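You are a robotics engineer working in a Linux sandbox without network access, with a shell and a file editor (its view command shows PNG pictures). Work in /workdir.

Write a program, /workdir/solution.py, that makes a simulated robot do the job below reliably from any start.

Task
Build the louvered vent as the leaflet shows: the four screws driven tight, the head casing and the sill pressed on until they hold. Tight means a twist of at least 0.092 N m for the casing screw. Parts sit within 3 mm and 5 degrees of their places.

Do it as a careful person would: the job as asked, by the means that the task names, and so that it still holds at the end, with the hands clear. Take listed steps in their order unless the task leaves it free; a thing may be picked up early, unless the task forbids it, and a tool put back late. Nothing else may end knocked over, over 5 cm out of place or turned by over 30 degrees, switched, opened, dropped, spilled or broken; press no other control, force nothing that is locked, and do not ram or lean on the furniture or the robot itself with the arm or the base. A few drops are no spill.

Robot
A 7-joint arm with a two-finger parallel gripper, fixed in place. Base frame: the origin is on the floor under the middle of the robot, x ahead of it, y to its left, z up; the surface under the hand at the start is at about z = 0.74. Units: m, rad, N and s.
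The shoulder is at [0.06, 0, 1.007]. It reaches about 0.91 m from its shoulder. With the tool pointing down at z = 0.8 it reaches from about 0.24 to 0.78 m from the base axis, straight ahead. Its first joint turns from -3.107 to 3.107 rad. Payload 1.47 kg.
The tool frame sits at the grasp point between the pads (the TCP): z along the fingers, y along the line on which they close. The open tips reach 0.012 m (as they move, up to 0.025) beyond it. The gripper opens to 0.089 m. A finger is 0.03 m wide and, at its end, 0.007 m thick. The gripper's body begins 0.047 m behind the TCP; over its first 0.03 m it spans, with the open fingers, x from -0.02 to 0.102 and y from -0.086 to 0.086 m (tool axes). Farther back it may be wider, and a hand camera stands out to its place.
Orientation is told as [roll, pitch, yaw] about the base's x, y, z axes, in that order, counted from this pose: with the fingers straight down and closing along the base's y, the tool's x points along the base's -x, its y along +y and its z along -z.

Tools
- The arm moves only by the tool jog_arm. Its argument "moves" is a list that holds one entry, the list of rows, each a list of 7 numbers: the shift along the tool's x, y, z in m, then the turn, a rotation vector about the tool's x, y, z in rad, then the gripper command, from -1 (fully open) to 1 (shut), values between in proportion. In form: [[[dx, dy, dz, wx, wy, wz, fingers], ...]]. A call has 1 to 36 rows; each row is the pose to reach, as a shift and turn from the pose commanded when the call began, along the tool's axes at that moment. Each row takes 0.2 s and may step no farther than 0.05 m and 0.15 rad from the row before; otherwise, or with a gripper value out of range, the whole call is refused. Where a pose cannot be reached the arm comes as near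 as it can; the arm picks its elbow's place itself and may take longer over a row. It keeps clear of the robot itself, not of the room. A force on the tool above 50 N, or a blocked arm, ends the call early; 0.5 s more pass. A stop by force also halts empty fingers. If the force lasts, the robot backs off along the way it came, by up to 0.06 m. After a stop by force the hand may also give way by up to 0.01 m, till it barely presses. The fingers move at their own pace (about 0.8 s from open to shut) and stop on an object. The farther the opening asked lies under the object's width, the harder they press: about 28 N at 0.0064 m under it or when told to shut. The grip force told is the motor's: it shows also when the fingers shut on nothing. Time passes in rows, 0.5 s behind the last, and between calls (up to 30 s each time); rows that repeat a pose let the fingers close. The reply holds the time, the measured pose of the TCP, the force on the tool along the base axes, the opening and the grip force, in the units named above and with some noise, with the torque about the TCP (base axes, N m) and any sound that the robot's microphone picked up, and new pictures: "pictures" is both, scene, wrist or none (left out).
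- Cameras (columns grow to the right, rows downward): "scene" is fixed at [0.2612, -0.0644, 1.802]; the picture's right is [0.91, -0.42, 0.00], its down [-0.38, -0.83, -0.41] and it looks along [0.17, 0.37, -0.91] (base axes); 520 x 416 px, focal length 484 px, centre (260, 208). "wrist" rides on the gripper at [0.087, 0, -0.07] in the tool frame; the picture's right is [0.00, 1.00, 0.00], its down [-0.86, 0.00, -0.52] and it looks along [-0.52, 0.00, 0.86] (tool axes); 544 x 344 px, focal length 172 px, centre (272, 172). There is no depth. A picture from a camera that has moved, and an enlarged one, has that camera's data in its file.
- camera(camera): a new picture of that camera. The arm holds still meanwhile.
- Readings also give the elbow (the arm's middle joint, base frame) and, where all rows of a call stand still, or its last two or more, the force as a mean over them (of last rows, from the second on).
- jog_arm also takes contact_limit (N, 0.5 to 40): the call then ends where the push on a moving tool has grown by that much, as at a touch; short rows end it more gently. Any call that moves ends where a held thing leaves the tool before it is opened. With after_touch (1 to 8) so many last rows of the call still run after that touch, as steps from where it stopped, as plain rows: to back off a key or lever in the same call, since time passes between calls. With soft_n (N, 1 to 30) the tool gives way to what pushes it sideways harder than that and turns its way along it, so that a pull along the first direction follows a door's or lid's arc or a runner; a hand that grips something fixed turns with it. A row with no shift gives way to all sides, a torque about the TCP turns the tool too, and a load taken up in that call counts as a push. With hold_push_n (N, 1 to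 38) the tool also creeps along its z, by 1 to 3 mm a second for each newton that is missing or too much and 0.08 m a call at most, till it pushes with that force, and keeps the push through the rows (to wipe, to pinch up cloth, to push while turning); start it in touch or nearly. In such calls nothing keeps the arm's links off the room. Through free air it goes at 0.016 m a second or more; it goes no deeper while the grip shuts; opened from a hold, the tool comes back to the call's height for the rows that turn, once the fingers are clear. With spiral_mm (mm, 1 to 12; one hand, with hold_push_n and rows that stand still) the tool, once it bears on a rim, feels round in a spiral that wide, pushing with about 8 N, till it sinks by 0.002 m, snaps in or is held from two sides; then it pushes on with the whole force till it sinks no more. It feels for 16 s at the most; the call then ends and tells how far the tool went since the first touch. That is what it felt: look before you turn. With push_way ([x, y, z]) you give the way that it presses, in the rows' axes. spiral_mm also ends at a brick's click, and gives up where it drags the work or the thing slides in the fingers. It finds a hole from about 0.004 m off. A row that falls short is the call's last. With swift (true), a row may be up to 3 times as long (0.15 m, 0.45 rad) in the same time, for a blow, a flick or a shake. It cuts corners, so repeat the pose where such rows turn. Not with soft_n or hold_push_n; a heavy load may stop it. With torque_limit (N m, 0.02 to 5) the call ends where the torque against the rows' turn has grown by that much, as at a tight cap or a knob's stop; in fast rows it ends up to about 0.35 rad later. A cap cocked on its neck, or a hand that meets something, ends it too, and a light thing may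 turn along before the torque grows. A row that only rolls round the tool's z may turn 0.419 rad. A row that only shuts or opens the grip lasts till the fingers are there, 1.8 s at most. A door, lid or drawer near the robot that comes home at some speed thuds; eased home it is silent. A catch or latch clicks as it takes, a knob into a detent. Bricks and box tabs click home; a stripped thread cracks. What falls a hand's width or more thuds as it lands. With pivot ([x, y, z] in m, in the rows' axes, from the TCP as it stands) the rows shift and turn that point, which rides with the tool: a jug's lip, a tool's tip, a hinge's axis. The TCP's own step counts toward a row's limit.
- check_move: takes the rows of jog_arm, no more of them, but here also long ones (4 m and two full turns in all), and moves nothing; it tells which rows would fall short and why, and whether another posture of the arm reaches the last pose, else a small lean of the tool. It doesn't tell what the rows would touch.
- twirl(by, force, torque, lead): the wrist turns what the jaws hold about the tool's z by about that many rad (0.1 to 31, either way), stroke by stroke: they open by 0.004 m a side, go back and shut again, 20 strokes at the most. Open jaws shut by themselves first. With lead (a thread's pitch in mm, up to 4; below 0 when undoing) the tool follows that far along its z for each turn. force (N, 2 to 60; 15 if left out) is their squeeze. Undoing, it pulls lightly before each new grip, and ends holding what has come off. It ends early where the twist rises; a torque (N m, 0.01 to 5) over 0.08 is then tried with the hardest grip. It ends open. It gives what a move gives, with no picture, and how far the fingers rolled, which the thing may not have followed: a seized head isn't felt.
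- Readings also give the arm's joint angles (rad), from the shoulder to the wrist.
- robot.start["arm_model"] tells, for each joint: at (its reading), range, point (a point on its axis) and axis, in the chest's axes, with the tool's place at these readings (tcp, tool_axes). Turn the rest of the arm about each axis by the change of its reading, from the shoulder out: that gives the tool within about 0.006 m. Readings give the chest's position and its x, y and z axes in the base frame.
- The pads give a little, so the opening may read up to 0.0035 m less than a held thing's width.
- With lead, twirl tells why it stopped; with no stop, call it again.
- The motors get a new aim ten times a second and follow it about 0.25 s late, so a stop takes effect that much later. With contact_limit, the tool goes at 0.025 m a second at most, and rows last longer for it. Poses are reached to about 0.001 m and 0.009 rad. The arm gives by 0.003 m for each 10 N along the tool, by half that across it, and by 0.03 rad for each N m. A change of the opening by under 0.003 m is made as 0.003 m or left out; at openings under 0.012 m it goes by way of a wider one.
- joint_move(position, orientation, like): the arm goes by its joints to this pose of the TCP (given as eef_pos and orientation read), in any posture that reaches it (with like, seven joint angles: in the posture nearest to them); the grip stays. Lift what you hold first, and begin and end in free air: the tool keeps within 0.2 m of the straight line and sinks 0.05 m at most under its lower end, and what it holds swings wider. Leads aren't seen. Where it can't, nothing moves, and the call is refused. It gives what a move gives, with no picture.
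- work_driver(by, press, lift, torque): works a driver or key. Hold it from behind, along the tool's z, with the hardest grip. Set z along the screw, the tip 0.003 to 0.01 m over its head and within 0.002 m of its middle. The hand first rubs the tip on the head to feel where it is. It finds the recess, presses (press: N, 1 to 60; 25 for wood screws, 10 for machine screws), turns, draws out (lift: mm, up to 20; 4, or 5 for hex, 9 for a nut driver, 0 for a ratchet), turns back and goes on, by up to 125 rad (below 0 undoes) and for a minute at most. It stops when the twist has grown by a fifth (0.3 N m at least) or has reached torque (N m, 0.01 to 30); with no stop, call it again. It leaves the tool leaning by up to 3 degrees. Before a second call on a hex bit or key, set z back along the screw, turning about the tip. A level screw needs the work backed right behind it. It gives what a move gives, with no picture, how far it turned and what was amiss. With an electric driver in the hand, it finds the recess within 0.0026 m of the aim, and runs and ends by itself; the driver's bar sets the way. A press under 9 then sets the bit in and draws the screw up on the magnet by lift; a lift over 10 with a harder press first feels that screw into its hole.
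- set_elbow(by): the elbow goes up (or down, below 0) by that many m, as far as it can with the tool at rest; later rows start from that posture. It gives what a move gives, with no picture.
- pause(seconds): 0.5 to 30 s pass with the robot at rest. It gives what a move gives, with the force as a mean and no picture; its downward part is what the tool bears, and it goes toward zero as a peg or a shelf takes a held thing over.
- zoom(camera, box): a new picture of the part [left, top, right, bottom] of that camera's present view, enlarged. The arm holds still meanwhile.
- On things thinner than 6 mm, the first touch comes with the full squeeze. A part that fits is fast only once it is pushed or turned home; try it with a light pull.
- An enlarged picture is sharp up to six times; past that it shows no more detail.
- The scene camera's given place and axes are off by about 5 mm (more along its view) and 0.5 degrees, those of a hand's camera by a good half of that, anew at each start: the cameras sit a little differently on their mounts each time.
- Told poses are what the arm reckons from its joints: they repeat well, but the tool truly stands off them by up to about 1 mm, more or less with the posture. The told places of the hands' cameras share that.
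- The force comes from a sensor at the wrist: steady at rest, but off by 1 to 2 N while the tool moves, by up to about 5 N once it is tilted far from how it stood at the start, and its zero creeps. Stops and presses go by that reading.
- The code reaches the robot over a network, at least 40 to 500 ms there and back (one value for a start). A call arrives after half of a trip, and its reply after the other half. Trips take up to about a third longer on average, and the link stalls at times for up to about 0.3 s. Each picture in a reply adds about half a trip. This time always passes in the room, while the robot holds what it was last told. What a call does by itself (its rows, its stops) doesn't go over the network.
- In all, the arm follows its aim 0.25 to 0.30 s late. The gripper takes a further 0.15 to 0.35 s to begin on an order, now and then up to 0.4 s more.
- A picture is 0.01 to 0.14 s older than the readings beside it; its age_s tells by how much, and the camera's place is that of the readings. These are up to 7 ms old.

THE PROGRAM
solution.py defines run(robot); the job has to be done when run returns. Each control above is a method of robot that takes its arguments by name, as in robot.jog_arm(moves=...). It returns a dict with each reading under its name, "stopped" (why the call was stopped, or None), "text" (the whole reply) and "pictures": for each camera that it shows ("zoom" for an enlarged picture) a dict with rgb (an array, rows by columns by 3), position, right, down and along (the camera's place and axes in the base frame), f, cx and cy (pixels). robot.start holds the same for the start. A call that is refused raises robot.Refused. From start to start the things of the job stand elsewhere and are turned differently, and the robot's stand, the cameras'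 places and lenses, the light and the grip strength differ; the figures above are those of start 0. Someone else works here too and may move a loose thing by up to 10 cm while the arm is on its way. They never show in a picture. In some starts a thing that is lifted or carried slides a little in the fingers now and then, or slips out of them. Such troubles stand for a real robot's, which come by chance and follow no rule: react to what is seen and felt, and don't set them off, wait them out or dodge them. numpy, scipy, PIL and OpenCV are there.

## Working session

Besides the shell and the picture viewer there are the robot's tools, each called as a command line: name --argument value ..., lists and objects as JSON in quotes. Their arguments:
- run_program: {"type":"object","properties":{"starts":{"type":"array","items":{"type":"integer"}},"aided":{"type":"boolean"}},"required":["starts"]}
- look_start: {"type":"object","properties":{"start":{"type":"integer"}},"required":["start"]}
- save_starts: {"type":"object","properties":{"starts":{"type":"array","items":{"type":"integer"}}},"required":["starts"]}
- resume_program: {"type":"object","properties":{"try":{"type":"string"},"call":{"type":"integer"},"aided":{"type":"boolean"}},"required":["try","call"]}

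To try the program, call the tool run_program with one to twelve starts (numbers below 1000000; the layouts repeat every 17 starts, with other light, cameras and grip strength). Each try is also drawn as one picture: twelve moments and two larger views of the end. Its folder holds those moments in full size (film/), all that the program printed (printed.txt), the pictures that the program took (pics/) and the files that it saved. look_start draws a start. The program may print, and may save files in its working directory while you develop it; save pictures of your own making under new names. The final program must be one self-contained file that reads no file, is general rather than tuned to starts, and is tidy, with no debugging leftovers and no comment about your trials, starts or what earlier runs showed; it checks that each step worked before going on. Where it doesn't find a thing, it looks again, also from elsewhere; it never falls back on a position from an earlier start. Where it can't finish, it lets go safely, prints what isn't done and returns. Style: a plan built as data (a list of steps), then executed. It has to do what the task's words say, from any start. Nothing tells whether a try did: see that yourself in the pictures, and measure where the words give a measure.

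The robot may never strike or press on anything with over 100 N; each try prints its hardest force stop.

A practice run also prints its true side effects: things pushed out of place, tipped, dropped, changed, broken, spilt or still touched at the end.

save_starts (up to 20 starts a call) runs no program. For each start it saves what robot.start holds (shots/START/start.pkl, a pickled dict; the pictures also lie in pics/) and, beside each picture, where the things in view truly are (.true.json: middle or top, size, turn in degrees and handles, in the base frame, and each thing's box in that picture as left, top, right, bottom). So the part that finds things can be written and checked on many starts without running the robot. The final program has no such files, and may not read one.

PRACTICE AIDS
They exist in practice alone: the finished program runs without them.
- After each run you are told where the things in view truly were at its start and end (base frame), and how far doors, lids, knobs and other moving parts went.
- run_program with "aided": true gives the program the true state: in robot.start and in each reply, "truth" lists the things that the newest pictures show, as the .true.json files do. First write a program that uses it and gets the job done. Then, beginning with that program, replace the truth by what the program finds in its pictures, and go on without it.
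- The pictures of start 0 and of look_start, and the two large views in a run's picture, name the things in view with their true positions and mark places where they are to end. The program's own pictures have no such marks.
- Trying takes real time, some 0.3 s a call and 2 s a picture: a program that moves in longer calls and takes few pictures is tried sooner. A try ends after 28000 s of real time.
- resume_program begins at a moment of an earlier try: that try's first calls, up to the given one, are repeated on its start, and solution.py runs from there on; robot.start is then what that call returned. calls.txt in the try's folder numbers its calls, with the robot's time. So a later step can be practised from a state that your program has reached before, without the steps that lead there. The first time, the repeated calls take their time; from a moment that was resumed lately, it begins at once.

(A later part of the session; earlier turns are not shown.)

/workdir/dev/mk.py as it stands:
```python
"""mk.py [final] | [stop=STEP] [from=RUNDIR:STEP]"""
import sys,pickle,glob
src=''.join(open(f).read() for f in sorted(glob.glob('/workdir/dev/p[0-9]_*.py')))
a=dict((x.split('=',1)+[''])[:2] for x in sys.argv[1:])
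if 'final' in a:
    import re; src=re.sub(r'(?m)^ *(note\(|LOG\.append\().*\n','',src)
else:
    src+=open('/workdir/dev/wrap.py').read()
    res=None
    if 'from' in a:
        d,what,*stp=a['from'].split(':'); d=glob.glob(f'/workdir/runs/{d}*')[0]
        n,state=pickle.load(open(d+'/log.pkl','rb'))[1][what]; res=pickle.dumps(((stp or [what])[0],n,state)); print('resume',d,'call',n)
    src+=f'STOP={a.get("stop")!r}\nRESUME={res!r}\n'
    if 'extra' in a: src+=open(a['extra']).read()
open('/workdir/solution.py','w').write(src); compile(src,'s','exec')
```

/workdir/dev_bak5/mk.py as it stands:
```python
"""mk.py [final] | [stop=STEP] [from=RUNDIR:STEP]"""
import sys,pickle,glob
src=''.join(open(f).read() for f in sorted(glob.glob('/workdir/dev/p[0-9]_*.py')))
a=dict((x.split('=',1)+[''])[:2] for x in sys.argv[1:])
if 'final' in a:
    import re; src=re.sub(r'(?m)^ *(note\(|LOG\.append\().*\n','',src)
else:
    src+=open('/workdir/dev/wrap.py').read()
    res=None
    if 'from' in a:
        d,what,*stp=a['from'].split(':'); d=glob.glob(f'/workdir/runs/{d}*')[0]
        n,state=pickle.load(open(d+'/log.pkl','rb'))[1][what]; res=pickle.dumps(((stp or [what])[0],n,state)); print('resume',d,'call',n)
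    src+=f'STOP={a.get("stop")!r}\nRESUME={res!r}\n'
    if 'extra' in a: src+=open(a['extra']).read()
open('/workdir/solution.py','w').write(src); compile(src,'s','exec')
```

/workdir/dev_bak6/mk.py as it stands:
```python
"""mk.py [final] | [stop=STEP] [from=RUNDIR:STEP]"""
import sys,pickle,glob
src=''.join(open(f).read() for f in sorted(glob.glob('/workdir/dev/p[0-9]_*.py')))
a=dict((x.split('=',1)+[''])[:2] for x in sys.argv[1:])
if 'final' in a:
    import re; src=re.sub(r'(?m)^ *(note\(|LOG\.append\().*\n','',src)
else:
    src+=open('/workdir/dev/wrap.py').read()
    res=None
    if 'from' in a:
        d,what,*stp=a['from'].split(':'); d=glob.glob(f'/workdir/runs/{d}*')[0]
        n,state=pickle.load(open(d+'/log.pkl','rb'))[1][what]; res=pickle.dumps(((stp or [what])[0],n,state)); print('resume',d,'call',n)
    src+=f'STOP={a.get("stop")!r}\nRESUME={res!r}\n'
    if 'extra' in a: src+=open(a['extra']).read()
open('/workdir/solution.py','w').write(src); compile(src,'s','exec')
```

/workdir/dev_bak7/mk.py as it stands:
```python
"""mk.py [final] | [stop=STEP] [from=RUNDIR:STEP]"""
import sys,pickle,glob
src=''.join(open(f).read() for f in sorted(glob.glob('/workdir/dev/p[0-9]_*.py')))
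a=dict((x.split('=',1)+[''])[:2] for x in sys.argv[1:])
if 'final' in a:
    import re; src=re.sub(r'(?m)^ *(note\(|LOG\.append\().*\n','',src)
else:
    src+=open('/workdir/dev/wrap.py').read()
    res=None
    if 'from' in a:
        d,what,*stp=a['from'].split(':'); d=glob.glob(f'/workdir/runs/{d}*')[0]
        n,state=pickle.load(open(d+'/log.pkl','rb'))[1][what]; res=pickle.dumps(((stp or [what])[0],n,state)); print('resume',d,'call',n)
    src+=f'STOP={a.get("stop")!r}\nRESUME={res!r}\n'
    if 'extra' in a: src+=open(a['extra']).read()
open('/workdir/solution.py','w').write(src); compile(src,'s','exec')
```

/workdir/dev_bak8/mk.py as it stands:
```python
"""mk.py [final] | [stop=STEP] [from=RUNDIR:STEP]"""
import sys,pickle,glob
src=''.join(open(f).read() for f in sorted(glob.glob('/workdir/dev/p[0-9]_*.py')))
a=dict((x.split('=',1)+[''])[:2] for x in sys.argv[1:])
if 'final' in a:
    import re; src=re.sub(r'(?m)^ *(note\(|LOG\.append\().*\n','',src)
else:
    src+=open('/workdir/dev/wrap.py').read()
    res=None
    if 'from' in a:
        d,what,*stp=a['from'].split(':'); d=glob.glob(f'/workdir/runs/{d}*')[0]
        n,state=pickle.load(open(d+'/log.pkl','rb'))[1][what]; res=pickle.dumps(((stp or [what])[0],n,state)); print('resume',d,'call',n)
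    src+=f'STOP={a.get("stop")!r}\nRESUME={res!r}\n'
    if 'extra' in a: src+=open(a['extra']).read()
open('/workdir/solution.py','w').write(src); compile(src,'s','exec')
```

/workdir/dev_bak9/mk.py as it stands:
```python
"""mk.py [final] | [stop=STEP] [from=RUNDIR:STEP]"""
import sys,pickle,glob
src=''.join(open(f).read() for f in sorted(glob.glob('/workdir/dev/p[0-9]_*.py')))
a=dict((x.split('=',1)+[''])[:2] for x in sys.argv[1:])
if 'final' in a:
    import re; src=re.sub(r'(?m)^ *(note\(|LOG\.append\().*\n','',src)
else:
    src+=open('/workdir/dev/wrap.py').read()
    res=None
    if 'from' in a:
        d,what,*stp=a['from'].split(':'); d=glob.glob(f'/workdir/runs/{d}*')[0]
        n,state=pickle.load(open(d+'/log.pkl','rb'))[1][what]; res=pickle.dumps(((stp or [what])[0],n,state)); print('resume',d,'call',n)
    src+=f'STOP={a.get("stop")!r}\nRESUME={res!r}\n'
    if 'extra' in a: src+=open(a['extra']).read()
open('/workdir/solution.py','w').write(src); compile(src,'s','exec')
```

```bash
cd /workdir/dev && python3 mk.py
```

```text
(no output)
```

run_program --starts '[140,141,142,143,144,145,146,147,148,149,150,151]'

```text
start 140: the program ran to its end; ended at 1214 s after 624 calls; force stops 0; side effects: none; picture: runs/104_start140/film.png
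truly, at the start (base frame, m): louver slat middle [0.126, 0.409, 0.774], turned 45.0 degrees; louver slat middle [0.146, 0.428, 0.774], turned 45.0 degrees; louver slat middle [0.166, 0.448, 0.774], turned 45.0 degrees; louver slat middle [0.185, 0.468, 0.774], turned 45.0 degrees; louver slat middle [0.205, 0.488, 0.774], turned 45.0 degrees; louver slat middle [0.225, 0.508, 0.774], turned 45.0 degrees; louver slat middle [0.245, 0.527, 0.774], turned 45.0 degrees; louver slat middle [0.265, 0.547, 0.774], turned 45.0 degrees; louver slat middle [0.284, 0.567, 0.774], turned 45.0 degrees; side casing middle [0.31, 0.173, 0.746], turned -39.0 degrees; side casing middle [0.379, 0.218, 0.746], turned -45.0 degrees; head casing middle [0.54, 0.049, 0.755], turned 116.0 degrees; dark sill middle [0.633, -0.005, 0.753], turned -37.0 degrees; casing screw middle [0.539, -0.103, 0.743], turned -86.0 degrees; electric cross screwdriver middle [0.676, 0.179, 0.899], turned -44.0 degrees; way bar (green end pushed in: it drives in; red: o middle [0.673, 0.176, 0.848], slid to 0.005 (shut -0.005, open 0.005)
truly, at the end (base frame, m): louver slat middle [0.384, 0.402, 0.767], turned 135.0 degrees; louver slat middle [0.542, 0.243, 0.767], turned -45.0 degrees; louver slat middle [0.523, 0.263, 0.767], turned -45.0 degrees; louver slat middle [0.503, 0.282, 0.767], turned -45.0 degrees; louver slat middle [0.483, 0.302, 0.767], turned -45.0 degrees; louver slat middle [0.464, 0.322, 0.767], turned -45.0 degrees; louver slat middle [0.444, 0.342, 0.767], turned -45.0 degrees; louver slat middle [0.424, 0.362, 0.767], turned -45.0 degrees; louver slat middle [0.404, 0.381, 0.767], turned -45.0 degrees; side casing middle [0.516, 0.374, 0.796], turned -45.0 degrees; side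 casing middle [0.411, 0.269, 0.796], turned -45.0 degrees; head casing middle [0.58, 0.205, 0.805], turned -45.0 degrees; dark sill middle [0.353, 0.432, 0.804], turned -45.0 degrees; vent frame middle [0.463, 0.322, 0.769], turned -45.0 degrees; electric cross screwdriver middle [0.676, 0.178, 0.899], turned -44.0 degrees; way bar (green end pushed in: it drives in; red: o middle [0.672, 0.174, 0.848], slid to 0.005 (shut -0.005, open 0.005)
truly, parts that move: way bar (green end pushed in: it drives in; red: o slides from -5 (shut) to 5 (open) mm: 5 at the start, 5 to 5 on the way, 5 at the end; electric cross screwdriver shaft turns from 0 (shut) to 360 (open) degrees: -0.5 at the start, -7536.7 to -0.5 on the way, -7536.7 at the end
[624] The vent is built.

start 141: the program ran to its end; ended at 1287 s after 600 calls; force stops 0; side effects: none; picture: runs/104_start141/film.png
truly, at the start (base frame, m): louver slat middle [0.161, 0.444, 0.774], turned 45.0 degrees; louver slat middle [0.181, 0.464, 0.774], turned 45.0 degrees; louver slat middle [0.201, 0.484, 0.774], turned 45.0 degrees; louver slat middle [0.221, 0.503, 0.774], turned 45.0 degrees; louver slat middle [0.241, 0.523, 0.774], turned 45.0 degrees; louver slat middle [0.26, 0.543, 0.774], turned 45.0 degrees; louver slat middle [0.28, 0.563, 0.774], turned 45.0 degrees; louver slat middle [0.3, 0.583, 0.774], turned 45.0 degrees; louver slat middle [0.32, 0.602, 0.774], turned 45.0 degrees; side casing middle [0.328, 0.215, 0.746], turned -47.0 degrees; side casing middle [0.345, 0.295, 0.746], turned -48.0 degrees; head casing middle [0.591, 0.105, 0.755], turned -45.0 degrees; dark sill middle [0.695, 0.054, 0.753], turned -45.0 degrees; vent frame middle [0.499, 0.357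, 0.769], turned -45.0 degrees
truly, at the end (base frame, m): louver slat middle [0.42, 0.437, 0.767], turned -45.0 degrees; louver slat middle [0.578, 0.278, 0.767], turned -45.0 degrees; louver slat middle [0.558, 0.298, 0.767], turned -45.0 degrees; louver slat middle [0.539, 0.318, 0.767], turned -45.0 degrees; louver slat middle [0.519, 0.338, 0.767], turned -45.0 degrees; louver slat middle [0.499, 0.358, 0.767], turned -45.0 degrees; louver slat middle [0.479, 0.377, 0.767], turned -45.0 degrees; louver slat middle [0.459, 0.397, 0.767], turned -45.0 degrees; louver slat middle [0.44, 0.417, 0.767], turned -45.0 degrees; side casing middle [0.447, 0.305, 0.796], turned -45.0 degrees; side casing middle [0.551, 0.41, 0.796], turned 135.0 degrees; head casing middle [0.616, 0.24, 0.805], turned -45.0 degrees; dark sill middle [0.389, 0.468, 0.804], turned -45.0 degrees; vent frame middle [0.499, 0.357, 0.769], turned -45.0 degrees; vent leaflet middle [0.619, 0.549, 0.873], turned -41.0 degrees; electric cross screwdriver middle [0.786, 0.245, 0.899], turned -46.0 degrees
truly, parts that move: way bar (green end pushed in: it drives in; red: o slides from -5 (shut) to 5 (open) mm: 5 at the start, 5 to 5 on the way, 5 at the end; electric cross screwdriver shaft turns from 0 (shut) to 360 (open) degrees: 0 at the start, -7455.1 to 0 on the way, -7455 at the end
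[600] The vent is built.

start 142: the program ran to its end; ended at 1170 s after 650 calls; force stops 0; side effects: none; picture: runs/104_start142/film.png
truly, at the start (base frame, m): louver slat middle [0.091, 0.515, 0.774], turned 45.0 degrees; louver slat middle [0.11, 0.535, 0.774], turned 45.0 degrees; louver slat middle [0.13, 0.554, 0.774], turned 45.0 degrees; louver slat middle [0.15, 0.574, 0.774], turned 45.0 degrees; louver slat middle [0.17, 0.594, 0.774], turned 45.0 degrees; louver slat middle [0.19, 0.614, 0.774], turned 45.0 degrees; louver slat middle [0.209, 0.634, 0.774], turned 45.0 degrees; louver slat middle [0.229, 0.653, 0.774], turned 45.0 degrees; louver slat middle [0.249, 0.673, 0.774], turned 45.0 degrees; side casing middle [0.197, 0.334, 0.746], turned -47.0 degrees; side casing middle [0.365, 0.277, 0.746], turned -50.0 degrees; head casing middle [0.54, 0.151, 0.755], turned -43.0 degrees; dark sill middle [0.56, 0.09, 0.753], turned -46.0 degrees; vent frame middle [0.428, 0.428, 0.769], turned -45.0 degrees
truly, at the end (base frame, m): louver slat middle [0.507, 0.348, 0.767], turned -45.0 degrees; louver slat middle [0.349, 0.507, 0.767], turned 135.0 degrees; louver slat middle [0.488, 0.368, 0.767], turned -45.0 degrees; louver slat middle [0.468, 0.388, 0.767], turned -45.0 degrees; louver slat middle [0.448, 0.408, 0.767], turned -45.0 degrees; louver slat middle [0.428, 0.428, 0.767], turned -45.0 degrees; louver slat middle [0.409, 0.448, 0.767], turned -45.0 degrees; louver slat middle [0.389, 0.468, 0.767], turned -45.0 degrees; louver slat middle [0.369, 0.487, 0.767], turned -45.0 degrees; side casing middle [0.481, 0.48, 0.796], turned 135.0 degrees; side casing middle [0.376, 0.375, 0.796], turned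 135.0 degrees; head casing middle [0.545, 0.311, 0.805], turned -45.0 degrees; dark sill middle [0.318, 0.538, 0.804], turned -45.0 degrees; vent frame middle [0.429, 0.428, 0.769], turned -45.0 degrees; electric cross screwdriver middle [0.708, 0.295, 0.899], turned -23.0 degrees; vent leaflet middle [0.576, 0.615, 0.873], turned -35.0 degrees
truly, parts that move: way bar (green end pushed in: it drives in; red: o slides from -5 (shut) to 5 (open) mm: 5 at the start, 5 to 5 on the way, 5 at the end; electric cross screwdriver shaft turns from 0 (shut) to 360 (open) degrees: -0.1 at the start, -7761.3 to -0.1 on the way, -7761.3 at the end
[196] slat 8: the slat does not go into its grooves
[219] slat 8: the slat cannot be put in as it is held
[650] The vent is built.

start 143: the program ran to its end; ended at 1151 s after 623 calls; force stops 0; side effects: none; picture: runs/104_start143/film.png
truly, at the start (base frame, m): louver slat middle [0.126, 0.409, 0.774], turned 45.0 degrees; louver slat middle [0.146, 0.428, 0.774], turned 45.0 degrees; louver slat middle [0.166, 0.448, 0.774], turned 45.0 degrees; louver slat middle [0.185, 0.468, 0.774], turned 45.0 degrees; louver slat middle [0.205, 0.488, 0.774], turned 45.0 degrees; louver slat middle [0.225, 0.508, 0.774], turned 45.0 degrees; louver slat middle [0.245, 0.527, 0.774], turned 45.0 degrees; louver slat middle [0.265, 0.547, 0.774], turned 45.0 degrees; louver slat middle [0.284, 0.567, 0.774], turned 45.0 degrees; side casing middle [0.306, 0.164, 0.746], turned -45.0 degrees; side casing middle [0.34, 0.254, 0.746], turned -48.0 degrees; head casing middle [0.555, 0.053, 0.755], turned -45.0 degrees; dark sill middle [0.654, 0.06, 0.753], turned -47.0 degrees; vent frame middle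 [0.463, 0.322, 0.769], turned -45.0 degrees; vent leaflet middle [0.588, 0.598, 0.873], turned -42.0 degrees
truly, at the end (base frame, m): louver slat middle [0.384, 0.402, 0.767], turned 135.0 degrees; louver slat middle [0.543, 0.244, 0.767], turned -45.0 degrees; louver slat middle [0.523, 0.263, 0.767], turned -45.0 degrees; louver slat middle [0.503, 0.283, 0.767], turned -45.0 degrees; louver slat middle [0.483, 0.303, 0.767], turned -45.0 degrees; louver slat middle [0.463, 0.323, 0.767], turned -45.0 degrees; louver slat middle [0.443, 0.342, 0.767], turned -45.0 degrees; louver slat middle [0.423, 0.362, 0.767], turned -45.0 degrees; louver slat middle [0.404, 0.382, 0.767], turned -45.0 degrees; side casing middle [0.515, 0.375, 0.796], turned -45.0 degrees; side casing middle [0.411, 0.27, 0.796], turned 135.0 degrees; head casing middle [0.58, 0.205, 0.805], turned -45.0 degrees; dark sill middle [0.353, 0.432, 0.804], turned -45.0 degrees; vent frame middle [0.463, 0.322, 0.769], turned -45.0 degrees; electric cross screwdriver middle [0.774, 0.225, 0.899], turned -35.0 degrees; way bar (green end pushed in: it drives in; red: o middle [0.771, 0.223, 0.848], slid to 0.005 (shut -0.005, open 0.005)
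truly, parts that move: way bar (green end pushed in: it drives in; red: o slides from -5 (shut) to 5 (open) mm: 5 at the start, 5 to 5 on the way, 5 at the end; electric cross screwdriver shaft turns from 0 (shut) to 360 (open) degrees: -0 at the start, -7406.8 to -0 on the way, -7406.8 at the end
[417] stand screw 4: the screw is no longer seen where it was
[623] The vent is built.

start 144: the program ran to its end; ended at 1239 s after 580 calls; force stops 0; side effects: none; picture: runs/104_start144/film.png
truly, at the start (base frame, m): louver slat middle [0.428, 0.45, 0.774], turned 0.0 degrees; louver slat middle [0.456, 0.45, 0.774], turned 0.0 degrees; louver slat middle [0.484, 0.45, 0.774], turned 0.0 degrees; louver slat middle [0.512, 0.45, 0.774], turned 0.0 degrees; louver slat middle [0.54, 0.45, 0.774], turned 0.0 degrees; louver slat middle [0.568, 0.45, 0.774], turned 0.0 degrees; louver slat middle [0.596, 0.45, 0.774], turned 0.0 degrees; louver slat middle [0.624, 0.45, 0.774], turned 0.0 degrees; louver slat middle [0.652, 0.45, 0.774], turned 0.0 degrees; side casing middle [0.366, 0.27, 0.746], turned 92.0 degrees; side casing middle [0.45, 0.17, 0.746], turned -99.0 degrees; head casing middle [0.515, -0.089, 0.755], turned -100.0 degrees; dark sill middle [0.381, -0.256, 0.753], turned 11.0 degrees; casing screw middle [0.461, -0.223, 0.743], turned 162.0 degrees; casing screw middle [0.411, -0.003, 0.743], turned 147.0 degrees; casing screw middle [0.656, -0.347, 0.743], turned 16.0 degrees
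truly, at the end (base frame, m): louver slat middle [0.605, 0.262, 0.767], turned -90.0 degrees; louver slat middle [0.606, 0.038, 0.767], turned -90.0 degrees; louver slat middle [0.605, 0.066, 0.767], turned -90.0 degrees; louver slat middle [0.605, 0.094, 0.767], turned -90.0 degrees; louver slat middle [0.606, 0.122, 0.767], turned -90.0 degrees; louver slat middle [0.605, 0.15, 0.767], turned -90.0 degrees; louver slat middle [0.605, 0.178, 0.767], turned -90.0 degrees; louver slat middle [0.606, 0.206, 0.767], turned -90.0 degrees; louver slat middle [0.605, 0.234, 0.767], turned -90.0 degrees; side casing middle [0.531, 0.15, 0.796], turned -90.0 degrees; side casing middle [0.679, 0.15, 0.796], turned 90.0 degrees; head casing middle [0.606, -0.016, 0.805], turned -90.0 degrees; dark sill middle [0.605, 0.306, 0.804], turned 90.0 degrees; vent frame middle [0.605, 0.15, 0.769], turned -90.0 degrees; electric cross screwdriver middle [0.762, -0.167, 0.899], turned -123.0 degrees; vent leaflet middle [0.885, 0.19, 0.873], turned -83.0 degrees
truly, parts that move: way bar (green end pushed in: it drives in; red: o slides from -5 (shut) to 5 (open) mm: 5 at the start, 5 to 5 on the way, 5 at the end; electric cross screwdriver shaft turns from 0 (shut) to 360 (open) degrees: -3700.9 at the start, -7433.6 to -3700.9 on the way, -7433.5 at the end
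[221] far side casing: the side casing is no longer seen where it was
[580] The vent is built.

start 145: the program ran to its end; ended at 1200 s after 602 calls; force stops 0; side effects: none; picture: runs/104_start145/film.png
truly, at the start (base frame, m): louver slat middle [0.378, 0.15, 0.774], turned 0.0 degrees; louver slat middle [0.406, 0.15, 0.774], turned 0.0 degrees; louver slat middle [0.434, 0.15, 0.774], turned 0.0 degrees; louver slat middle [0.462, 0.15, 0.774], turned 0.0 degrees; louver slat middle [0.49, 0.15, 0.774], turned 0.0 degrees; louver slat middle [0.518, 0.15, 0.774], turned 0.0 degrees; louver slat middle [0.546, 0.15, 0.774], turned 0.0 degrees; louver slat middle [0.574, 0.15, 0.774], turned 0.0 degrees; louver slat middle [0.602, 0.15, 0.774], turned 0.0 degrees; side casing middle [0.346, -0.115, 0.746], turned -91.0 degrees; side casing middle [0.409, -0.129, 0.746], turned -87.0 degrees; head casing middle [0.43, -0.404, 0.755], turned -90.0 degrees; dark sill middle [0.402, -0.501, 0.753], turned 92.0 degrees; casing screw middle [0.348, -0.312, 0.743], turned -171.0 degrees; casing screw middle [0.396, -0.338, 0.743], turned -70.0 degrees; electric cross screwdriver middle [0.618, -0.418, 0.899], turned -88.0 degrees
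truly, at the end (base frame, m): louver slat middle [0.556, -0.038, 0.767], turned 90.0 degrees; louver slat middle [0.556, -0.262, 0.767], turned 90.0 degrees; louver slat middle [0.556, -0.234, 0.767], turned -90.0 degrees; louver slat middle [0.555, -0.206, 0.767], turned -90.0 degrees; louver slat middle [0.556, -0.178, 0.767], turned -90.0 degrees; louver slat middle [0.556, -0.15, 0.767], turned -90.0 degrees; louver slat middle [0.556, -0.122, 0.767], turned -90.0 degrees; louver slat middle [0.556, -0.094, 0.767], turned -90.0 degrees; louver slat middle [0.555, -0.066, 0.767], turned -90.0 degrees; side casing middle [0.482, -0.151, 0.796], turned -90.0 degrees; side casing middle [0.629, -0.15, 0.796], turned -90.0 degrees; head casing middle [0.556, -0.316, 0.805], turned -90.0 degrees; dark sill middle [0.556, 0.006, 0.804], turned 90.0 degrees; casing screw middle [0.482, -0.255, 0.793], turned -88.0 degrees; vent frame middle [0.556, -0.15, 0.769], turned -90.0 degrees; electric cross screwdriver middle [0.616, -0.42, 0.899], turned -88.0 degrees
truly, parts that move: way bar (green end pushed in: it drives in; red: o slides from -5 (shut) to 5 (open) mm: 5 at the start, 5 to 5 on the way, 5 at the end; electric cross screwdriver shaft turns from 0 (shut) to 360 (open) degrees: -0.1 at the start, -5609 to -0.1 on the way, -5609 at the end
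[602] The vent is built.

start 146: the program ran to its end; ended at 1303 s after 657 calls; force stops 0; side effects: none; picture: runs/104_start146/film.png
truly, at the start (base frame, m): louver slat middle [0.126, 0.479, 0.774], turned 45.0 degrees; louver slat middle [0.146, 0.499, 0.774], turned 45.0 degrees; louver slat middle [0.166, 0.519, 0.774], turned 45.0 degrees; louver slat middle [0.185, 0.539, 0.774], turned 45.0 degrees; louver slat middle [0.205, 0.559, 0.774], turned 45.0 degrees; louver slat middle [0.225, 0.578, 0.774], turned 45.0 degrees; louver slat middle [0.245, 0.598, 0.774], turned 45.0 degrees; louver slat middle [0.265, 0.618, 0.774], turned 45.0 degrees; louver slat middle [0.284, 0.638, 0.774], turned 45.0 degrees; side casing middle [0.333, 0.217, 0.746], turned -48.0 degrees; side casing middle [0.36, 0.293, 0.746], turned -39.0 degrees; head casing middle [0.551, 0.13, 0.755], turned -66.0 degrees; dark sill middle [0.629, 0.05, 0.753], turned -49.0 degrees; casing screw middle [0.751, -0.07, 0.743], turned 24.0 degrees; casing screw middle [0.541, -0.053, 0.743], turned -178.0 degrees
truly, at the end (base frame, m): louver slat middle [0.384, 0.473, 0.767], turned -45.0 degrees; louver slat middle [0.543, 0.314, 0.767], turned -45.0 degrees; louver slat middle [0.523, 0.334, 0.767], turned -45.0 degrees; louver slat middle [0.503, 0.354, 0.767], turned -45.0 degrees; louver slat middle [0.483, 0.374, 0.767], turned -45.0 degrees; louver slat middle [0.463, 0.393, 0.767], turned -45.0 degrees; louver slat middle [0.444, 0.414, 0.767], turned -45.0 degrees; louver slat middle [0.424, 0.433, 0.767], turned -45.0 degrees; louver slat middle [0.404, 0.453, 0.767], turned -45.0 degrees; side casing middle [0.516, 0.446, 0.796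], turned 135.0 degrees; side casing middle [0.411, 0.341, 0.796], turned 135.0 degrees; head casing middle [0.58, 0.276, 0.805], turned -45.0 degrees; dark sill middle [0.353, 0.503, 0.804], turned 135.0 degrees; vent frame middle [0.463, 0.393, 0.769], turned -45.0 degrees; electric cross screwdriver middle [0.757, 0.253, 0.899], turned -56.0 degrees; way bar (green end pushed in: it drives in; red: o middle [0.753, 0.249, 0.849], slid to 0.005 (shut -0.005, open 0.005)
truly, parts that move: way bar (green end pushed in: it drives in; red: o slides from -5 (shut) to 5 (open) mm: 5 at the start, 5 to 5 on the way, 5 at the end
[613] sill: the sill does not go onto its pegs
[657] The vent is built.

start 147: the program ran to its end; ended at 1068 s after 570 calls; force stops 0; side effects: none; picture: runs/104_start147/film.png
truly, at the start (base frame, m): louver slat middle [0.161, 0.373, 0.774], turned 45.0 degrees; louver slat middle [0.181, 0.393, 0.774], turned 45.0 degrees; louver slat middle [0.201, 0.413, 0.774], turned 45.0 degrees; louver slat middle [0.221, 0.433, 0.774], turned 45.0 degrees; louver slat middle [0.241, 0.452, 0.774], turned 45.0 degrees; louver slat middle [0.26, 0.472, 0.774], turned 45.0 degrees; louver slat middle [0.28, 0.492, 0.774], turned 45.0 degrees; louver slat middle [0.3, 0.512, 0.774], turned 45.0 degrees; louver slat middle [0.32, 0.532, 0.774], turned 45.0 degrees; side casing middle [0.321, 0.152, 0.746], turned -50.0 degrees; side casing middle [0.369, 0.213, 0.746], turned -45.0 degrees; head casing middle [0.598, 0.023, 0.755], turned -43.0 degrees; dark sill middle [0.669, -0.022, 0.753], turned -31.0 degrees; casing screw middle [0.809, -0.027, 0.743], turned 123.0 degrees; casing screw middle [0.719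, -0.115, 0.743], turned -155.0 degrees
truly, at the end (base frame, m): louver slat middle [0.419, 0.366, 0.767], turned 135.0 degrees; louver slat middle [0.577, 0.208, 0.767], turned 135.0 degrees; louver slat middle [0.558, 0.228, 0.767], turned -45.0 degrees; louver slat middle [0.538, 0.248, 0.767], turned -45.0 degrees; louver slat middle [0.518, 0.268, 0.767], turned -45.0 degrees; louver slat middle [0.498, 0.287, 0.767], turned -45.0 degrees; louver slat middle [0.478, 0.307, 0.767], turned -45.0 degrees; louver slat middle [0.459, 0.327, 0.767], turned -45.0 degrees; louver slat middle [0.439, 0.347, 0.767], turned -45.0 degrees; side casing middle [0.446, 0.234, 0.796], turned -45.0 degrees; side casing middle [0.551, 0.339, 0.796], turned 135.0 degrees; head casing middle [0.615, 0.17, 0.805], turned -45.0 degrees; dark sill middle [0.388, 0.397, 0.804], turned -45.0 degrees; casing screw middle [0.521, 0.16, 0.793], turned 5.0 degrees; vent frame middle [0.499, 0.287, 0.769], turned -45.0 degrees; vent leaflet middle [0.69, 0.464, 0.873], turned -49.0 degrees
truly, parts that move: way bar (green end pushed in: it drives in; red: o slides from -5 (shut) to 5 (open) mm: 5 at the start, 5 to 5 on the way, 5 at the end
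[570] The vent is built.

start 148: the program ran to its end; ended at 2202 s after 840 calls; force stops 0; side effects: none; picture: runs/104_start148/film.png
truly, at the start (base frame, m): louver slat middle [0.161, 0.373, 0.774], turned 45.0 degrees; louver slat middle [0.181, 0.393, 0.774], turned 45.0 degrees; louver slat middle [0.201, 0.413, 0.774], turned 45.0 degrees; louver slat middle [0.221, 0.433, 0.774], turned 45.0 degrees; louver slat middle [0.241, 0.452, 0.774], turned 45.0 degrees; louver slat middle [0.26, 0.472, 0.774], turned 45.0 degrees; louver slat middle [0.28, 0.492, 0.774], turned 45.0 degrees; louver slat middle [0.3, 0.512, 0.774], turned 45.0 degrees; louver slat middle [0.32, 0.532, 0.774], turned 45.0 degrees; side casing middle [0.302, 0.157, 0.746], turned -45.0 degrees; side casing middle [0.439, 0.146, 0.746], turned -42.0 degrees; head casing middle [0.587, -0.011, 0.755], turned -49.0 degrees; dark sill middle [0.643, -0.035, 0.753], turned -45.0 degrees
truly, at the end (base frame, m): louver slat middle [0.419, 0.365, 0.767], turned 135.0 degrees; louver slat middle [0.578, 0.207, 0.767], turned 135.0 degrees; louver slat middle [0.558, 0.226, 0.767], turned -45.0 degrees; louver slat middle [0.538, 0.246, 0.767], turned -45.0 degrees; louver slat middle [0.518, 0.266, 0.767], turned -45.0 degrees; louver slat middle [0.498, 0.285, 0.767], turned -45.0 degrees; louver slat middle [0.479, 0.305, 0.767], turned -45.0 degrees; louver slat middle [0.459, 0.326, 0.767], turned -45.0 degrees; louver slat middle [0.439, 0.345, 0.767], turned -45.0 degrees; side casing middle [0.302, 0.157, 0.746], turned -45.0 degrees; side casing middle [0.439, 0.146, 0.746], turned -42.0 degrees; head casing middle [0.587, -0.011, 0.755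], turned -49.0 degrees; dark sill middle [0.643, -0.035, 0.753], turned -45.0 degrees; vent frame middle [0.499, 0.286, 0.769], turned -45.0 degrees; vent leaflet middle [0.659, 0.44, 0.873], turned -42.0 degrees; electric cross screwdriver middle [0.7, 0.144, 0.899], turned -37.0 degrees
truly, parts that move: way bar (green end pushed in: it drives in; red: o slides from -5 (shut) to 5 (open) mm: 5 at the start, 5 to 5 on the way, 5 at the end
[48] measure the frame: the frame's holes could not be measured
[299] slat 9: the slat is not home in its grooves
[376] slat 9: the slat does not come to lie where it can be taken
[452] slat 9: the slat does not come to lie where it can be taken
[530] slat 9: the slat does not come to lie where it can be taken
[608] slat 9: the slat does not come to lie where it can be taken
[686] slat 9: the slat does not come to lie where it can be taken
[764] slat 9: the slat does not come to lie where it can be taken
[838] slat 9: the slat does not come to lie where it can be taken
[840] Not done: slat 9, measure the frame once more, far side casing, check the far side casing, near side

start 149: the program ran to its end; ended at 1146 s after 574 calls; force stops 0; side effects: none; picture: runs/104_start149/film.png
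truly, at the start (base frame, m): louver slat middle [0.055, 0.479, 0.774], turned 45.0 degrees; louver slat middle [0.075, 0.499, 0.774], turned 45.0 degrees; louver slat middle [0.095, 0.519, 0.774], turned 45.0 degrees; louver slat middle [0.115, 0.539, 0.774], turned 45.0 degrees; louver slat middle [0.134, 0.559, 0.774], turned 45.0 degrees; louver slat middle [0.154, 0.578, 0.774], turned 45.0 degrees; louver slat middle [0.174, 0.598, 0.774], turned 45.0 degrees; louver slat middle [0.194, 0.618, 0.774], turned 45.0 degrees; louver slat middle [0.214, 0.638, 0.774], turned 45.0 degrees; side casing middle [0.254, 0.204, 0.746], turned -48.0 degrees; side casing middle [0.3, 0.302, 0.746], turned -46.0 degrees; head casing middle [0.48, 0.165, 0.755], turned -45.0 degrees; dark sill middle [0.551, 0.045, 0.753], turned -39.0 degrees; casing screw middle [0.452, 0.055, 0.743], turned -36.0 degrees; casing screw middle [0.618, 0.167, 0.743], turned -78.0 degrees; casing screw middle [0.495, 0.087, 0.743], turned -98.0 degrees
truly, at the end (base frame, m): louver slat middle [0.314, 0.472, 0.767], turned -45.0 degrees; louver slat middle [0.472, 0.314, 0.767], turned -45.0 degrees; louver slat middle [0.452, 0.333, 0.767], turned -45.0 degrees; louver slat middle [0.433, 0.354, 0.767], turned -45.0 degrees; louver slat middle [0.413, 0.373, 0.767], turned -45.0 degrees; louver slat middle [0.393, 0.393, 0.767], turned -45.0 degrees; louver slat middle [0.373, 0.413, 0.767], turned -45.0 degrees; louver slat middle [0.353, 0.433, 0.767], turned -45.0 degrees; louver slat middle [0.334, 0.453, 0.767], turned -45.0 degrees; side casing middle [0.445, 0.445, 0.796], turned -45.0 degrees; side casing middle [0.341, 0.341, 0.796], turned -45.0 degrees; head casing middle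 [0.51, 0.276, 0.805], turned -45.0 degrees; dark sill middle [0.283, 0.503, 0.804], turned -45.0 degrees; vent frame middle [0.393, 0.393, 0.769], turned -45.0 degrees; electric cross screwdriver middle [0.629, 0.276, 0.899], turned -55.0 degrees; way bar (green end pushed in: it drives in; red: o middle [0.625, 0.274, 0.848], slid to 0.005 (shut -0.005, open 0.005)
truly, parts that move: way bar (green end pushed in: it drives in; red: o slides from -5 (shut) to 5 (open) mm: 5 at the start, 5 to 5 on the way, 5 at the end; electric cross screwdriver shaft turns from 0 (shut) to 360 (open) degrees: -0.2 at the start, -7542.2 to -0.2 on the way, -7542.2 at the end
[574] The vent is built.

start 150: the program ran to its end; ended at 1219 s after 678 calls; force stops 0; side effects: none; picture: runs/104_start150/film.png
truly, at the start (base frame, m): louver slat middle [0.232, 0.515, 0.774], turned 45.0 degrees; louver slat middle [0.252, 0.535, 0.774], turned 45.0 degrees; louver slat middle [0.272, 0.554, 0.774], turned 45.0 degrees; louver slat middle [0.291, 0.574, 0.774], turned 45.0 degrees; louver slat middle [0.311, 0.594, 0.774], turned 45.0 degrees; louver slat middle [0.331, 0.614, 0.774], turned 45.0 degrees; louver slat middle [0.351, 0.633, 0.774], turned 45.0 degrees; louver slat middle [0.371, 0.653, 0.774], turned 45.0 degrees; louver slat middle [0.39, 0.673, 0.774], turned 45.0 degrees; side casing middle [0.426, 0.254, 0.746], turned -41.0 degrees; side casing middle [0.458, 0.363, 0.746], turned -41.0 degrees; head casing middle [0.659, 0.18, 0.755], turned 154.0 degrees; dark sill middle [0.765, 0.113, 0.753], turned -43.0 degrees
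truly, at the end (base frame, m): louver slat middle [0.491, 0.507, 0.767], turned -45.0 degrees; louver slat middle [0.65, 0.349, 0.767], turned -45.0 degrees; louver slat middle [0.63, 0.369, 0.767], turned -45.0 degrees; louver slat middle [0.609, 0.388, 0.767], turned -45.0 degrees; louver slat middle [0.59, 0.408, 0.767], turned -45.0 degrees; louver slat middle [0.57, 0.427, 0.767], turned -45.0 degrees; louver slat middle [0.551, 0.448, 0.767], turned -45.0 degrees; louver slat middle [0.53, 0.467, 0.767], turned -45.0 degrees; louver slat middle [0.511, 0.488, 0.767], turned -45.0 degrees; side casing middle [0.518, 0.375, 0.796], turned 135.0 degrees; side casing middle [0.623, 0.48, 0.796], turned -45.0 degrees; head casing middle [0.687, 0.311, 0.805], turned -45.0 degrees; dark sill middle [0.46, 0.538, 0.804], turned -45.0 degrees; vent frame middle [0.57, 0.428, 0.769], turned -45.0 degrees; electric cross screwdriver middle [0.868, 0.307, 0.899], turned -87.0 degrees; vent leaflet middle [0.73, 0.651, 0.873], turned -41.0 degrees
truly, parts that move: way bar (green end pushed in: it drives in; red: o slides from -5 (shut) to 5 (open) mm: 5 at the start, 5 to 5 on the way, 5 at the end; electric cross screwdriver shaft turns from 0 (shut) to 360 (open) degrees: -0.1 at the start, -5661.9 to -0.1 on the way, -5661.9 at the end
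[346] stand screw 1: the fingers missed the screw
[678] The vent is built.

start 151: the program ran to its end; ended at 1132 s after 611 calls; force stops 0; side effects: none; picture: runs/104_start151/film.png
truly, at the start (base frame, m): louver slat middle [0.328, 0.2, 0.774], turned 0.0 degrees; louver slat middle [0.356, 0.2, 0.774], turned 0.0 degrees; louver slat middle [0.384, 0.2, 0.774], turned 0.0 degrees; louver slat middle [0.412, 0.2, 0.774], turned 0.0 degrees; louver slat middle [0.44, 0.2, 0.774], turned 0.0 degrees; louver slat middle [0.468, 0.2, 0.774], turned 0.0 degrees; louver slat middle [0.496, 0.2, 0.774], turned 0.0 degrees; louver slat middle [0.524, 0.2, 0.774], turned 0.0 degrees; louver slat middle [0.552, 0.2, 0.774], turned 0.0 degrees; side casing middle [0.289, -0.032, 0.746], turned -87.0 degrees; side casing middle [0.379, -0.128, 0.746], turned -95.0 degrees; head casing middle [0.363, -0.357, 0.755], turned -79.0 degrees; dark sill middle [0.38, -0.43, 0.753], turned -90.0 degrees; casing screw middle [0.267, -0.505, 0.743], turned 129.0 degrees; casing screw middle [0.463, -0.465, 0.743], turned -110.0 degrees; casing screw middle [0.497, -0.524, 0.743], turned -75.0 degrees
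truly, at the end (base frame, m): louver slat middle [0.506, 0.013, 0.767], turned 90.0 degrees; louver slat middle [0.506, -0.211, 0.767], turned 90.0 degrees; louver slat middle [0.506, -0.183, 0.767], turned 90.0 degrees; louver slat middle [0.506, -0.155, 0.767], turned 90.0 degrees; louver slat middle [0.505, -0.127, 0.767], turned -90.0 degrees; louver slat middle [0.506, -0.099, 0.767], turned -90.0 degrees; louver slat middle [0.506, -0.071, 0.767], turned -90.0 degrees; louver slat middle [0.506, -0.043, 0.767], turned -90.0 degrees; louver slat middle [0.505, -0.015, 0.767], turned -90.0 degrees; side casing middle [0.58, -0.1, 0.796], turned 90.0 degrees; side casing middle [0.432, -0.1, 0.796], turned 90.0 degrees; head casing middle [0.506, -0.265, 0.805], turned -90.0 degrees; dark sill middle [0.506, 0.056, 0.804], turned -90.0 degrees; vent frame middle [0.506, -0.1, 0.769], turned -90.0 degrees; vent leaflet middle [0.75, -0.08, 0.873], turned -83.0 degrees; electric cross screwdriver middle [0.586, -0.406, 0.899], turned -54.0 degrees
truly, parts that move: way bar (green end pushed in: it drives in; red: o slides from -5 (shut) to 5 (open) mm: 5 at the start, 5 to 5 on the way, 5 at the end; electric cross screwdriver shaft turns from 0 (shut) to 360 (open) degrees: 0.1 at the start, -7474 to 0.1 on the way, -7473.7 at the end
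[250] near side casing: the side casing is no longer seen where it was
[611] The vent is built.
```

```bash
cd /workdir/dev && sed -n '/def drag_slat/,/# ---- screws/p' p5_job.py | tail -n +13; grep -v "^ \|UNWIND" /workdir/runs/104_start148/log.txt | awk -F'[][]' '$2<62 || ($2>=178 && $2<=330)' | cut -c1-170 | head -150
```

```text
    def lay_slat_aside(self):
        """Lay the held slat flat on the rack, or across the slats in it, with an edge standing out for a new grip."""
        across = len(self.slots) > 4
        bed = RACK_SLOTS[self.slots] if across else np.delete(RACK_SLOTS, self.slots)
        level, rim = (SLAT_FOOT + SLAT.height, 0.04) if across else (RACK_HEIGHT, 0.055)
        options = []
        for side, quarter, flip, share in product((1, -1), (1, 3), SLAT.flips[:2], (0, 0.3, 0.5, 0.7, 1)):
            middle = self.rack @ (side * rim * (share == 0), bed.mean(), level)
            flat = Pose(R=turn(Z * (self.rack.yaw + quarter * np.pi / 2))) @ SLAT_LYING @ flip
            pose = Pose(R=turn(share * turn_between((flat @ self.hold.inv()).z, -Z))) @ flat
            pose += middle - (pose @ SLAT.corners)[:, 2].min() * Z
            options.append((share - np.linalg.norm(middle - self.frame.p), pose))
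        gap = self.grip_gap + 0.012
        pose = self.choose(options, "lay the slat down",
                           lambda pose: self.merit(pose @ self.hold.inv() + 3 * MM * Z, gap, ["litter"], 2 * MM))
        self.lay_down(pose, gap)
        self.astray[SLAT] = self.on_table(pose @ SLAT.middle)

    def insert_slat(self):
        """Feel the held slat into its grooves. Each miss may turn it in the fingers, so only a few are risked."""
        groove, depth = self.target
        self.travel(self.slat_pose(groove, -0.045) @ self.hold.inv())
        for offset in GROOVE_PROBES + self.groove_shift * Y:
            hand = Pose(offset) @ self.hold.inv()
            self.glide(self.slat_pose(groove, -SLIDE) @ hand)
            if self.feel(self.slat_pose(groove, depth) @ hand) < min(9 * MM, depth - 0.012):
                if SLAT not in self.astray:
                    self.groove_shift = np.clip(offset[1], -1.1 * MM, 1.9 * MM)
                by_edges, self.unpushed = self.grip_gap > 0.03, groove
                self.let_go(self.grip_gap + 6 * MM)
                return self.glide(self.arm.aim - 0.035 * (self.arm.aim.z if by_edges else self.frame.R @ DOWN_GROOVE))
        self.glide(self.slat_pose(groove, -0.045) @ hand)
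        self.target = None
        raise Trouble("the slat does not go into its grooves")

    def push_slat(self, groove, offset):
        """Push a slat down its grooves with shut fingers. Tells how far short of home it ended."""
        home = self.slat_pose(groove, GROOVE_LENGTH)
        options = []
        for (rank, lean), roll in product(enumerate(np.array([20, -20, 30, -30, 40, -40]) * DEG), (23, 35)):
            side = np.sign(lean)
            hand = grasp((offset, 0, SLAT.height), (lean < 0) * np.pi, lean, 0, -side * CORNER, -side * roll * DEG)
            options.append((0.05 * rank + (roll - 23) / 40, home @ hand))
        goal = self.choose(options, "push the slat",
                           lambda pose: min(self.merit(pose + out * home.z, MM, ["frame"]) for out in (0, 0.055)))
        self.arm.set_gap(0)
        self.travel(goal + 0.055 * home.z)
        short = self.feel(goal - 5 * MM * home.z, 6) - 5 * MM
        self.glide(goal + 0.055 * home.z)
        return short

    def fit_slat(self):
        if self.unpushed is None and self.part is not SLAT:
            if SLAT in self.astray:
                self.retrieve_slat()
            else:
                self.take_slat()
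        if self.part is SLAT and self.target is None:
            self.lay_slat_aside()
            self.retrieve_slat()
        if self.part is SLAT:
            if self.target is None:
                raise Trouble("the slat cannot be put in as it is held")
            self.insert_slat()
        groove = self.unpushed
        shorts = [self.push_slat(groove, 0)]
        if shorts[0] > 3 * MM:
            shorts = [self.push_slat(groove, offset) for offset in (0.035, -0.035, 0)]
        self.unpushed, home = None, self.slat_pose(groove, GROOVE_LENGTH)
        if np.abs(shorts).max() > 3 * MM:
            self.astray[SLAT] = self.on_table(home @ SLAT.middle)
            raise Trouble("the slat is not home in its grooves")
        self.astray.pop(SLAT, None)
        self.grooves.remove(groove)
        self.room.put(f"frame's louver {groove}", home, SLAT.box)

    # ---- casings

    def fit_casing(self, v):
        places = [self.frame @ Pose.flat(0, v * MM, FRAME_HEIGHT, yaw) for yaw in (0, np.pi)]
        if self.part is not CASING:
            self.take_bar(CASING, places)
        self.seat(places)
        self.room.put(f"frame's casing {v}", self.frame, (-144, 144, v - 16, v + 16, 50, 63))

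    def check_casing(self, v):
        """Measure a casing's two screw holes, which have to lie over the frame's."""
        for screw in np.flatnonzero(SCREW_HOLES[:, 1] * v > 0):
            place = self.frame @ (SCREW_HOLES[screw] + CASING.height * Z)
            self.look_down(place, 0.2, slant=0.15 * (self.tries % 4))
            view = self.eye.look(place)
            pixel = view.hole(place, 5.4 * MM, 4 * MM)
            if pixel is None or np.linalg.norm(view.at_height(pixel, place[2]) - place) > 3 * MM:
                raise Trouble("the casing's hole is not over the frame's")
            self.holes[screw] = view.at_height(pixel, place[2])

    # ---- screws
[0] == find the frame t 0.0
[3]    search pine [('0.70', 496, 284)]
[6]    hole [-105.5   75.    49.3]
[7]    hole [105.1  77.6  49.3]
[8]    hole [-104.1  -73.4   49.3]
[9]    hole [107.  -71.2  49.3]
[9]    cal [-0.  0.  0.] [ 1.1 -1.1 -0.1] frame [498.2 286.2 741.5] -44.35 miss 0.05
[9] == find the drivers t 12.5
[11]    search not orange [('0.55', 243, 39)]
[12]    fit driver share 0.93 at [246.1  40.1   7.8] d [ 0.9 -3.   0.8] [-0.8 -0.3  2.2]
[12]    search not blue [('0.52', 324, 52)]
[12] == measure the frame t 15.9
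[14]    hole [-107.8   73.5   49.3]
[15]    hole [102.6  73.7  49.3]
[16]    hole [-107.4  -75.3   49.3]
[17]    hole [103.  -74.4  49.3]
[17]    cal [-0.6  0.7  0.2] [-0.8 -1.4  0.1] frame [496.1 285.8 742. ] -44.31 miss 0.10
[19]    hole [-103.9   78.1   49.3]
[21]    hole [-104.4  -69.6   49.3]
[22]    hole [108.2 -70.8  49.3]
[22]    cal [1.  3.6 2.1] [ 4.2 -4.   7.6] frame [497.1 285.2 741.4] -45.12 miss 0.29
[25]    hole [-106.1   76.3   49.3]
[26]    hole [103.7  75.2  49.3]
[27]    hole [-104.9  -72.6   49.3]
[28]    cal [-0.8  2.7 -0.1] [ 1.4 -2.6 13. ] frame [496.5 285.2 743.2] -45.58 miss 0.32
[30]    hole [-105.2   73.9   49.3]
[31]    hole [103.6  73.7  49.3]
[32]    hole [-105.7  -73.2   49.3]
[33]    hole [103.4 -73.8  49.3]
[33]    cal [-0.6  3.  -0.1] [ 2.4 -2.6 12. ] frame [496.5 285.4 743.1] -45.52 miss 0.32
[36]    hole [105.4  77.3  49.3]
[38]    hole [104.  -70.4  49.3]
[38]    cal [ 1.6  4.5 -0.2] [ 5.9 -4.9  5.1] frame [497.3 286.  743.5] -44.84 miss 0.35
[41]    hole [103.5  74.9  49.3]
[42]    hole [-109.   -74.9   49.3]
[43]    hole [104.1 -74.3  49.3]
[43]    cal [ 1.6  4.  -0.2] [ 5.1 -4.7  5.2] frame [497.1 286.1 744.1] -44.83 miss 0.44
[45]    hole [-103.4   74.8   49.3]
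[46]    hole [105.6  74.   49.3]
[47]    hole [-104.3  -72.7   49.3]
[48]    hole [105.  -74.1  49.3]
[48]    cal [1.5 4.1 0.3] [ 5.2 -4.   5.5] frame [497.4 285.9 743.4] -44.92 miss 0.52
[48] PRINT measure the frame: the frame's holes could not be measured
[52]    hole [-105.    74.7   49.3]
[53]    hole [104.6  74.   49.3]
[54]    hole [-104.9  -74.3   49.3]
[55]    hole [104.5 -73.   49.3]
[55]    cal [1.3 4.  0.3] [ 4.8 -3.8  5.7] frame [497.3 286.  743.4] -44.91 miss 0.48
[59]    hole [-103.5   74.2   49.3]
[61]    hole [-104.5  -73.8   49.3]
[179]    feel short 0.8 tcp [46.3 -5.2 72.6] q [0.2 0.5 0.  1.9 1.  1.1 2. ]
[186]    feel short 2.2 tcp [29.7  5.  70.2] q [ 0.1  0.4  0.3  2.1  0.7  0.6 -0.9]
[187] == slat 5 t 332.1
[191]    feel short 0.0 tcp [-291.   -64.8   60.7] q [0.8 0.3 0.3 2.3 0.5 0.6 1.4]
[192]    shut slat True 7.1 tool z [-34.   1. -94.]
[196]     jog_arm {'contact_limit': 4} stop: stopped in row 2: touch [] F [1.8, -0.5, -3.3] M [0.09, -0.14, 0.1] gap 0.0071 z 0.8166
[196]    feel short 1.4 tcp [75.4 -7.3 73.1] q [ 0.2  0.6 -0.1  1.9  1.   1.1  2. ]
[203]    feel short 2.4 tcp [57.8  4.9 70.4] q [ 0.1  0.4  0.2  2.1  0.7  0.6 -1. ]
[204] == slat 6 t 373.7
[208]    feel short 0.0 tcp [-290.6  -92.3   60.7] q [0.8 0.2 0.3 2.4 0.5 0.5 1.4]
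[209]    shut slat True 7.1 tool z [-34.  -0. -94.]
[213]     jog_arm {'contact_limit': 4} stop: stopped in row 2: touch [] F [1.1, -0.4, -2.6] M [0.1, -0.11, 0.04] gap 0.0071 z 0.8158
[213]    feel short 0.2 tcp [102.5  -8.   72.3] q [ 0.2  0.6 -0.1  1.8  1.   1.2  2. ]
[220]    feel short 2.4 tcp [86.   4.6 70.2] q [ 0.1  0.4  0.2  2.   0.7  0.7 -1. ]
[221] == slat 7 t 414.2
[225]    feel short 0.0 tcp [-291.  -119.6   60.7] q [0.7 0.1 0.4 2.5 0.6 0.5 1.4]
[226]    shut slat True 7.1 tool z [-34.   0. -94.]
[230]     jog_arm {'contact_limit': 4} stop: stopped in row 2: touch [] F [0.6, -0.6, -1.0] M [0.06, -0.02, 0.03] gap 0.0071 z 0.8298
[230]    feel short 19.9 tcp [144.3  -7.4  86.3] q [ 0.1  0.7 -0.1  1.6  0.9  1.3  2. ]
[232]     jog_arm {'contact_limit': 4} stop: stopped in row 2: touch [] F [0.6, -0.5, -1.2] M [0.11, -0.01, 0.01] gap 0.0071 z 0.832
[232]    feel short 21.7 tcp [144.7  -7.6  88.5] q [ 0.1  0.7 -0.1  1.6  0.9  1.3  2.1]
[234]     jog_arm {'contact_limit': 4} stop: stopped in row 2: touch [] F [0.7, 1.5, -0.3] M [0.16, 0.03, -0.12] gap 0.0068 z 0.834
[234]    feel short 23.9 tcp [145.8  -8.9  90.5] q [ 0.1  0.7 -0.1  1.7  0.9  1.3  2. ]
[236]     jog_arm {'contact_limit': 4} stop: stopped in row 2: touch [] F [-0.8, -0.7, -0.9] M [0.12, 0.04, 0.04] gap 0.0071 z 0.833
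[236]    feel short 23.8 tcp [146.6  -5.2  89.5] q [ 0.1  0.7 -0.1  1.6  0.9  1.3  2.1]
[238]    feel short 0.7 tcp [131.2  -6.8  72.2] q [ 0.1  0.7 -0.1  1.7  0.9  1.3  2. ]
[244]    feel short 2.6 tcp [114.1   0.1  70.9] q [ 0.3  0.4 -0.1  2.1  1.1  0.7  1.8]
[245] == slat 8 t 460.8
[252]    feel short 0.4 tcp [-305.9 -148.5   67.1] q [ 1.4  0.2  0.1  2.3 -0.4  0.9 -0.7]
[253]    shut slat True 7.1 tool z [ 34.   0. -94.]
[258]     jog_arm {'contact_limit': 4} stop: stopped in row 1: touch [] F [1.3, 1.1, -2.5] M [0.13, -0.18, -0.08] gap 0.0071 z 0.8314
[258]    feel short 10.0 tcp [174.2  -6.9  87.9] q [ 0.4  0.8 -0.6  1.5  1.2  1.5  2. ]
[260]     jog_arm {'contact_limit': 4} stop: stopped in row 1: touch [] F [0.7, -0.2, -0.7] M [0.08, -0.01, -0.01] gap 0.0068 z 0.8347
[260]    feel short 12.5 tcp [174.5  -6.7  91.2] q [ 0.4  0.8 -0.6  1.5  1.1  1.6  2. ]
[262]     jog_arm {'contact_limit': 4} stop: stopped in row 1: touch [] F [0.0, -0.2, -1.0] M [0.11, 0.0, -0.03] gap 0.0071 z 0.8368
[262]    feel short 16.8 tcp [178.5  -9.8  93.3] q [ 0.4  0.8 -0.6  1.5  1.1  1.6  2. ]
[264]    feel short 0.2 tcp [167.3  -5.1  81. ] q [ 0.4  0.8 -0.5  1.5  1.1  1.5  2. ]
[272]    feel short 3.0 tcp [142.2   0.9  71.3] q [0.1 0.5 0.1 2.  1.  0.7 1.8]
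[273] == slat 9 t 524.7
[280]    feel short -0.1 tcp [-305.6 -176.5   60.6] q [ 1.4  0.2  0.   2.3 -0.4  0.9 -0.6]
[281]    shut slat True 6.8 tool z [ 34.   1. -94.]
[286]     jog_arm {'contact_limit': 4} stop: stopped in row 1: touch [] F [0.6, 1.4, 0.0] M [0.17, 0.01, -0.15] gap 0.0068 z 0.8349
[286]    feel short 20.8 tcp [-47.1  -5.6  91.4] q [ 0.9  0.4 -0.6  2.1  1.3  1.2  2. ]
[288]     jog_arm {'contact_limit': 4} stop: stopped in row 1: touch [] F [-0.3, 0.0, -0.1] M [0.08, 0.09, -0.03] gap 0.0071 z 0.8375
[288]    feel short 22.6 tcp [-47.2  -7.4  94. ] q [ 0.9  0.4 -0.6  2.1  1.3  1.2  2. ]
[290]     jog_arm {'contact_limit': 4} stop: stopped in row 1: touch [] F [-0.1, -0.2, -1.0] M [0.1, 0.0, -0.03] gap 0.0071 z 0.837
[290]    feel short 24.2 tcp [-44.4  -9.8  93.5] q [ 0.9  0.4 -0.6  2.1  1.3  1.2  2. ]
[292]    feel short 0.8 tcp [-60.7  -4.3  76.7] q [ 0.9  0.4 -0.5  2.1  1.3  1.1  2. ]
[298]     jog_arm {'contact_limit': 6} stop: stopped in row 2: touch [] F [0.3, -0.5, 0.3] M [0.08, -0.01, -0.01] gap 0.0 z 0.8137
[298]    feel short 1.8 tcp [-82.8   4.8  70.2] q [ 0.9  0.3 -0.3  2.2  1.1  0.6 -1. ]
[299] PRINT slat 9: the slat is not home in its grooves
[312]    FITS ['0.69 -0.7']
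[312]    SURVEY slat 0.7545626711366591 0.6888323489869421 [-110.8   -5.7   27. ] [[ 0.   0.7 -0.7]
[312]    DRAG [21.  -0.5 21.5] 0.9716028744519102
[316]     jog_arm {'contact_limit': 2} stop: stopped in row 13: touch [] F [-0.3, -0.3, 0.3] M [0.02, 0.0, 0.03] gap 0.0 z 0.7941
[316]    feel short 2.9 tcp [-122.2   -5.7   50.6] q [ 1.   0.4 -0.1  2.  -0.5  0.8 -2.6]
[317]     jog_arm {'hold_push_n': 4} stop:  [] F [-2.3, 3.0, 2.0] M [0.04, 0.08, -0.02] gap 0.0 z 0.8139
```

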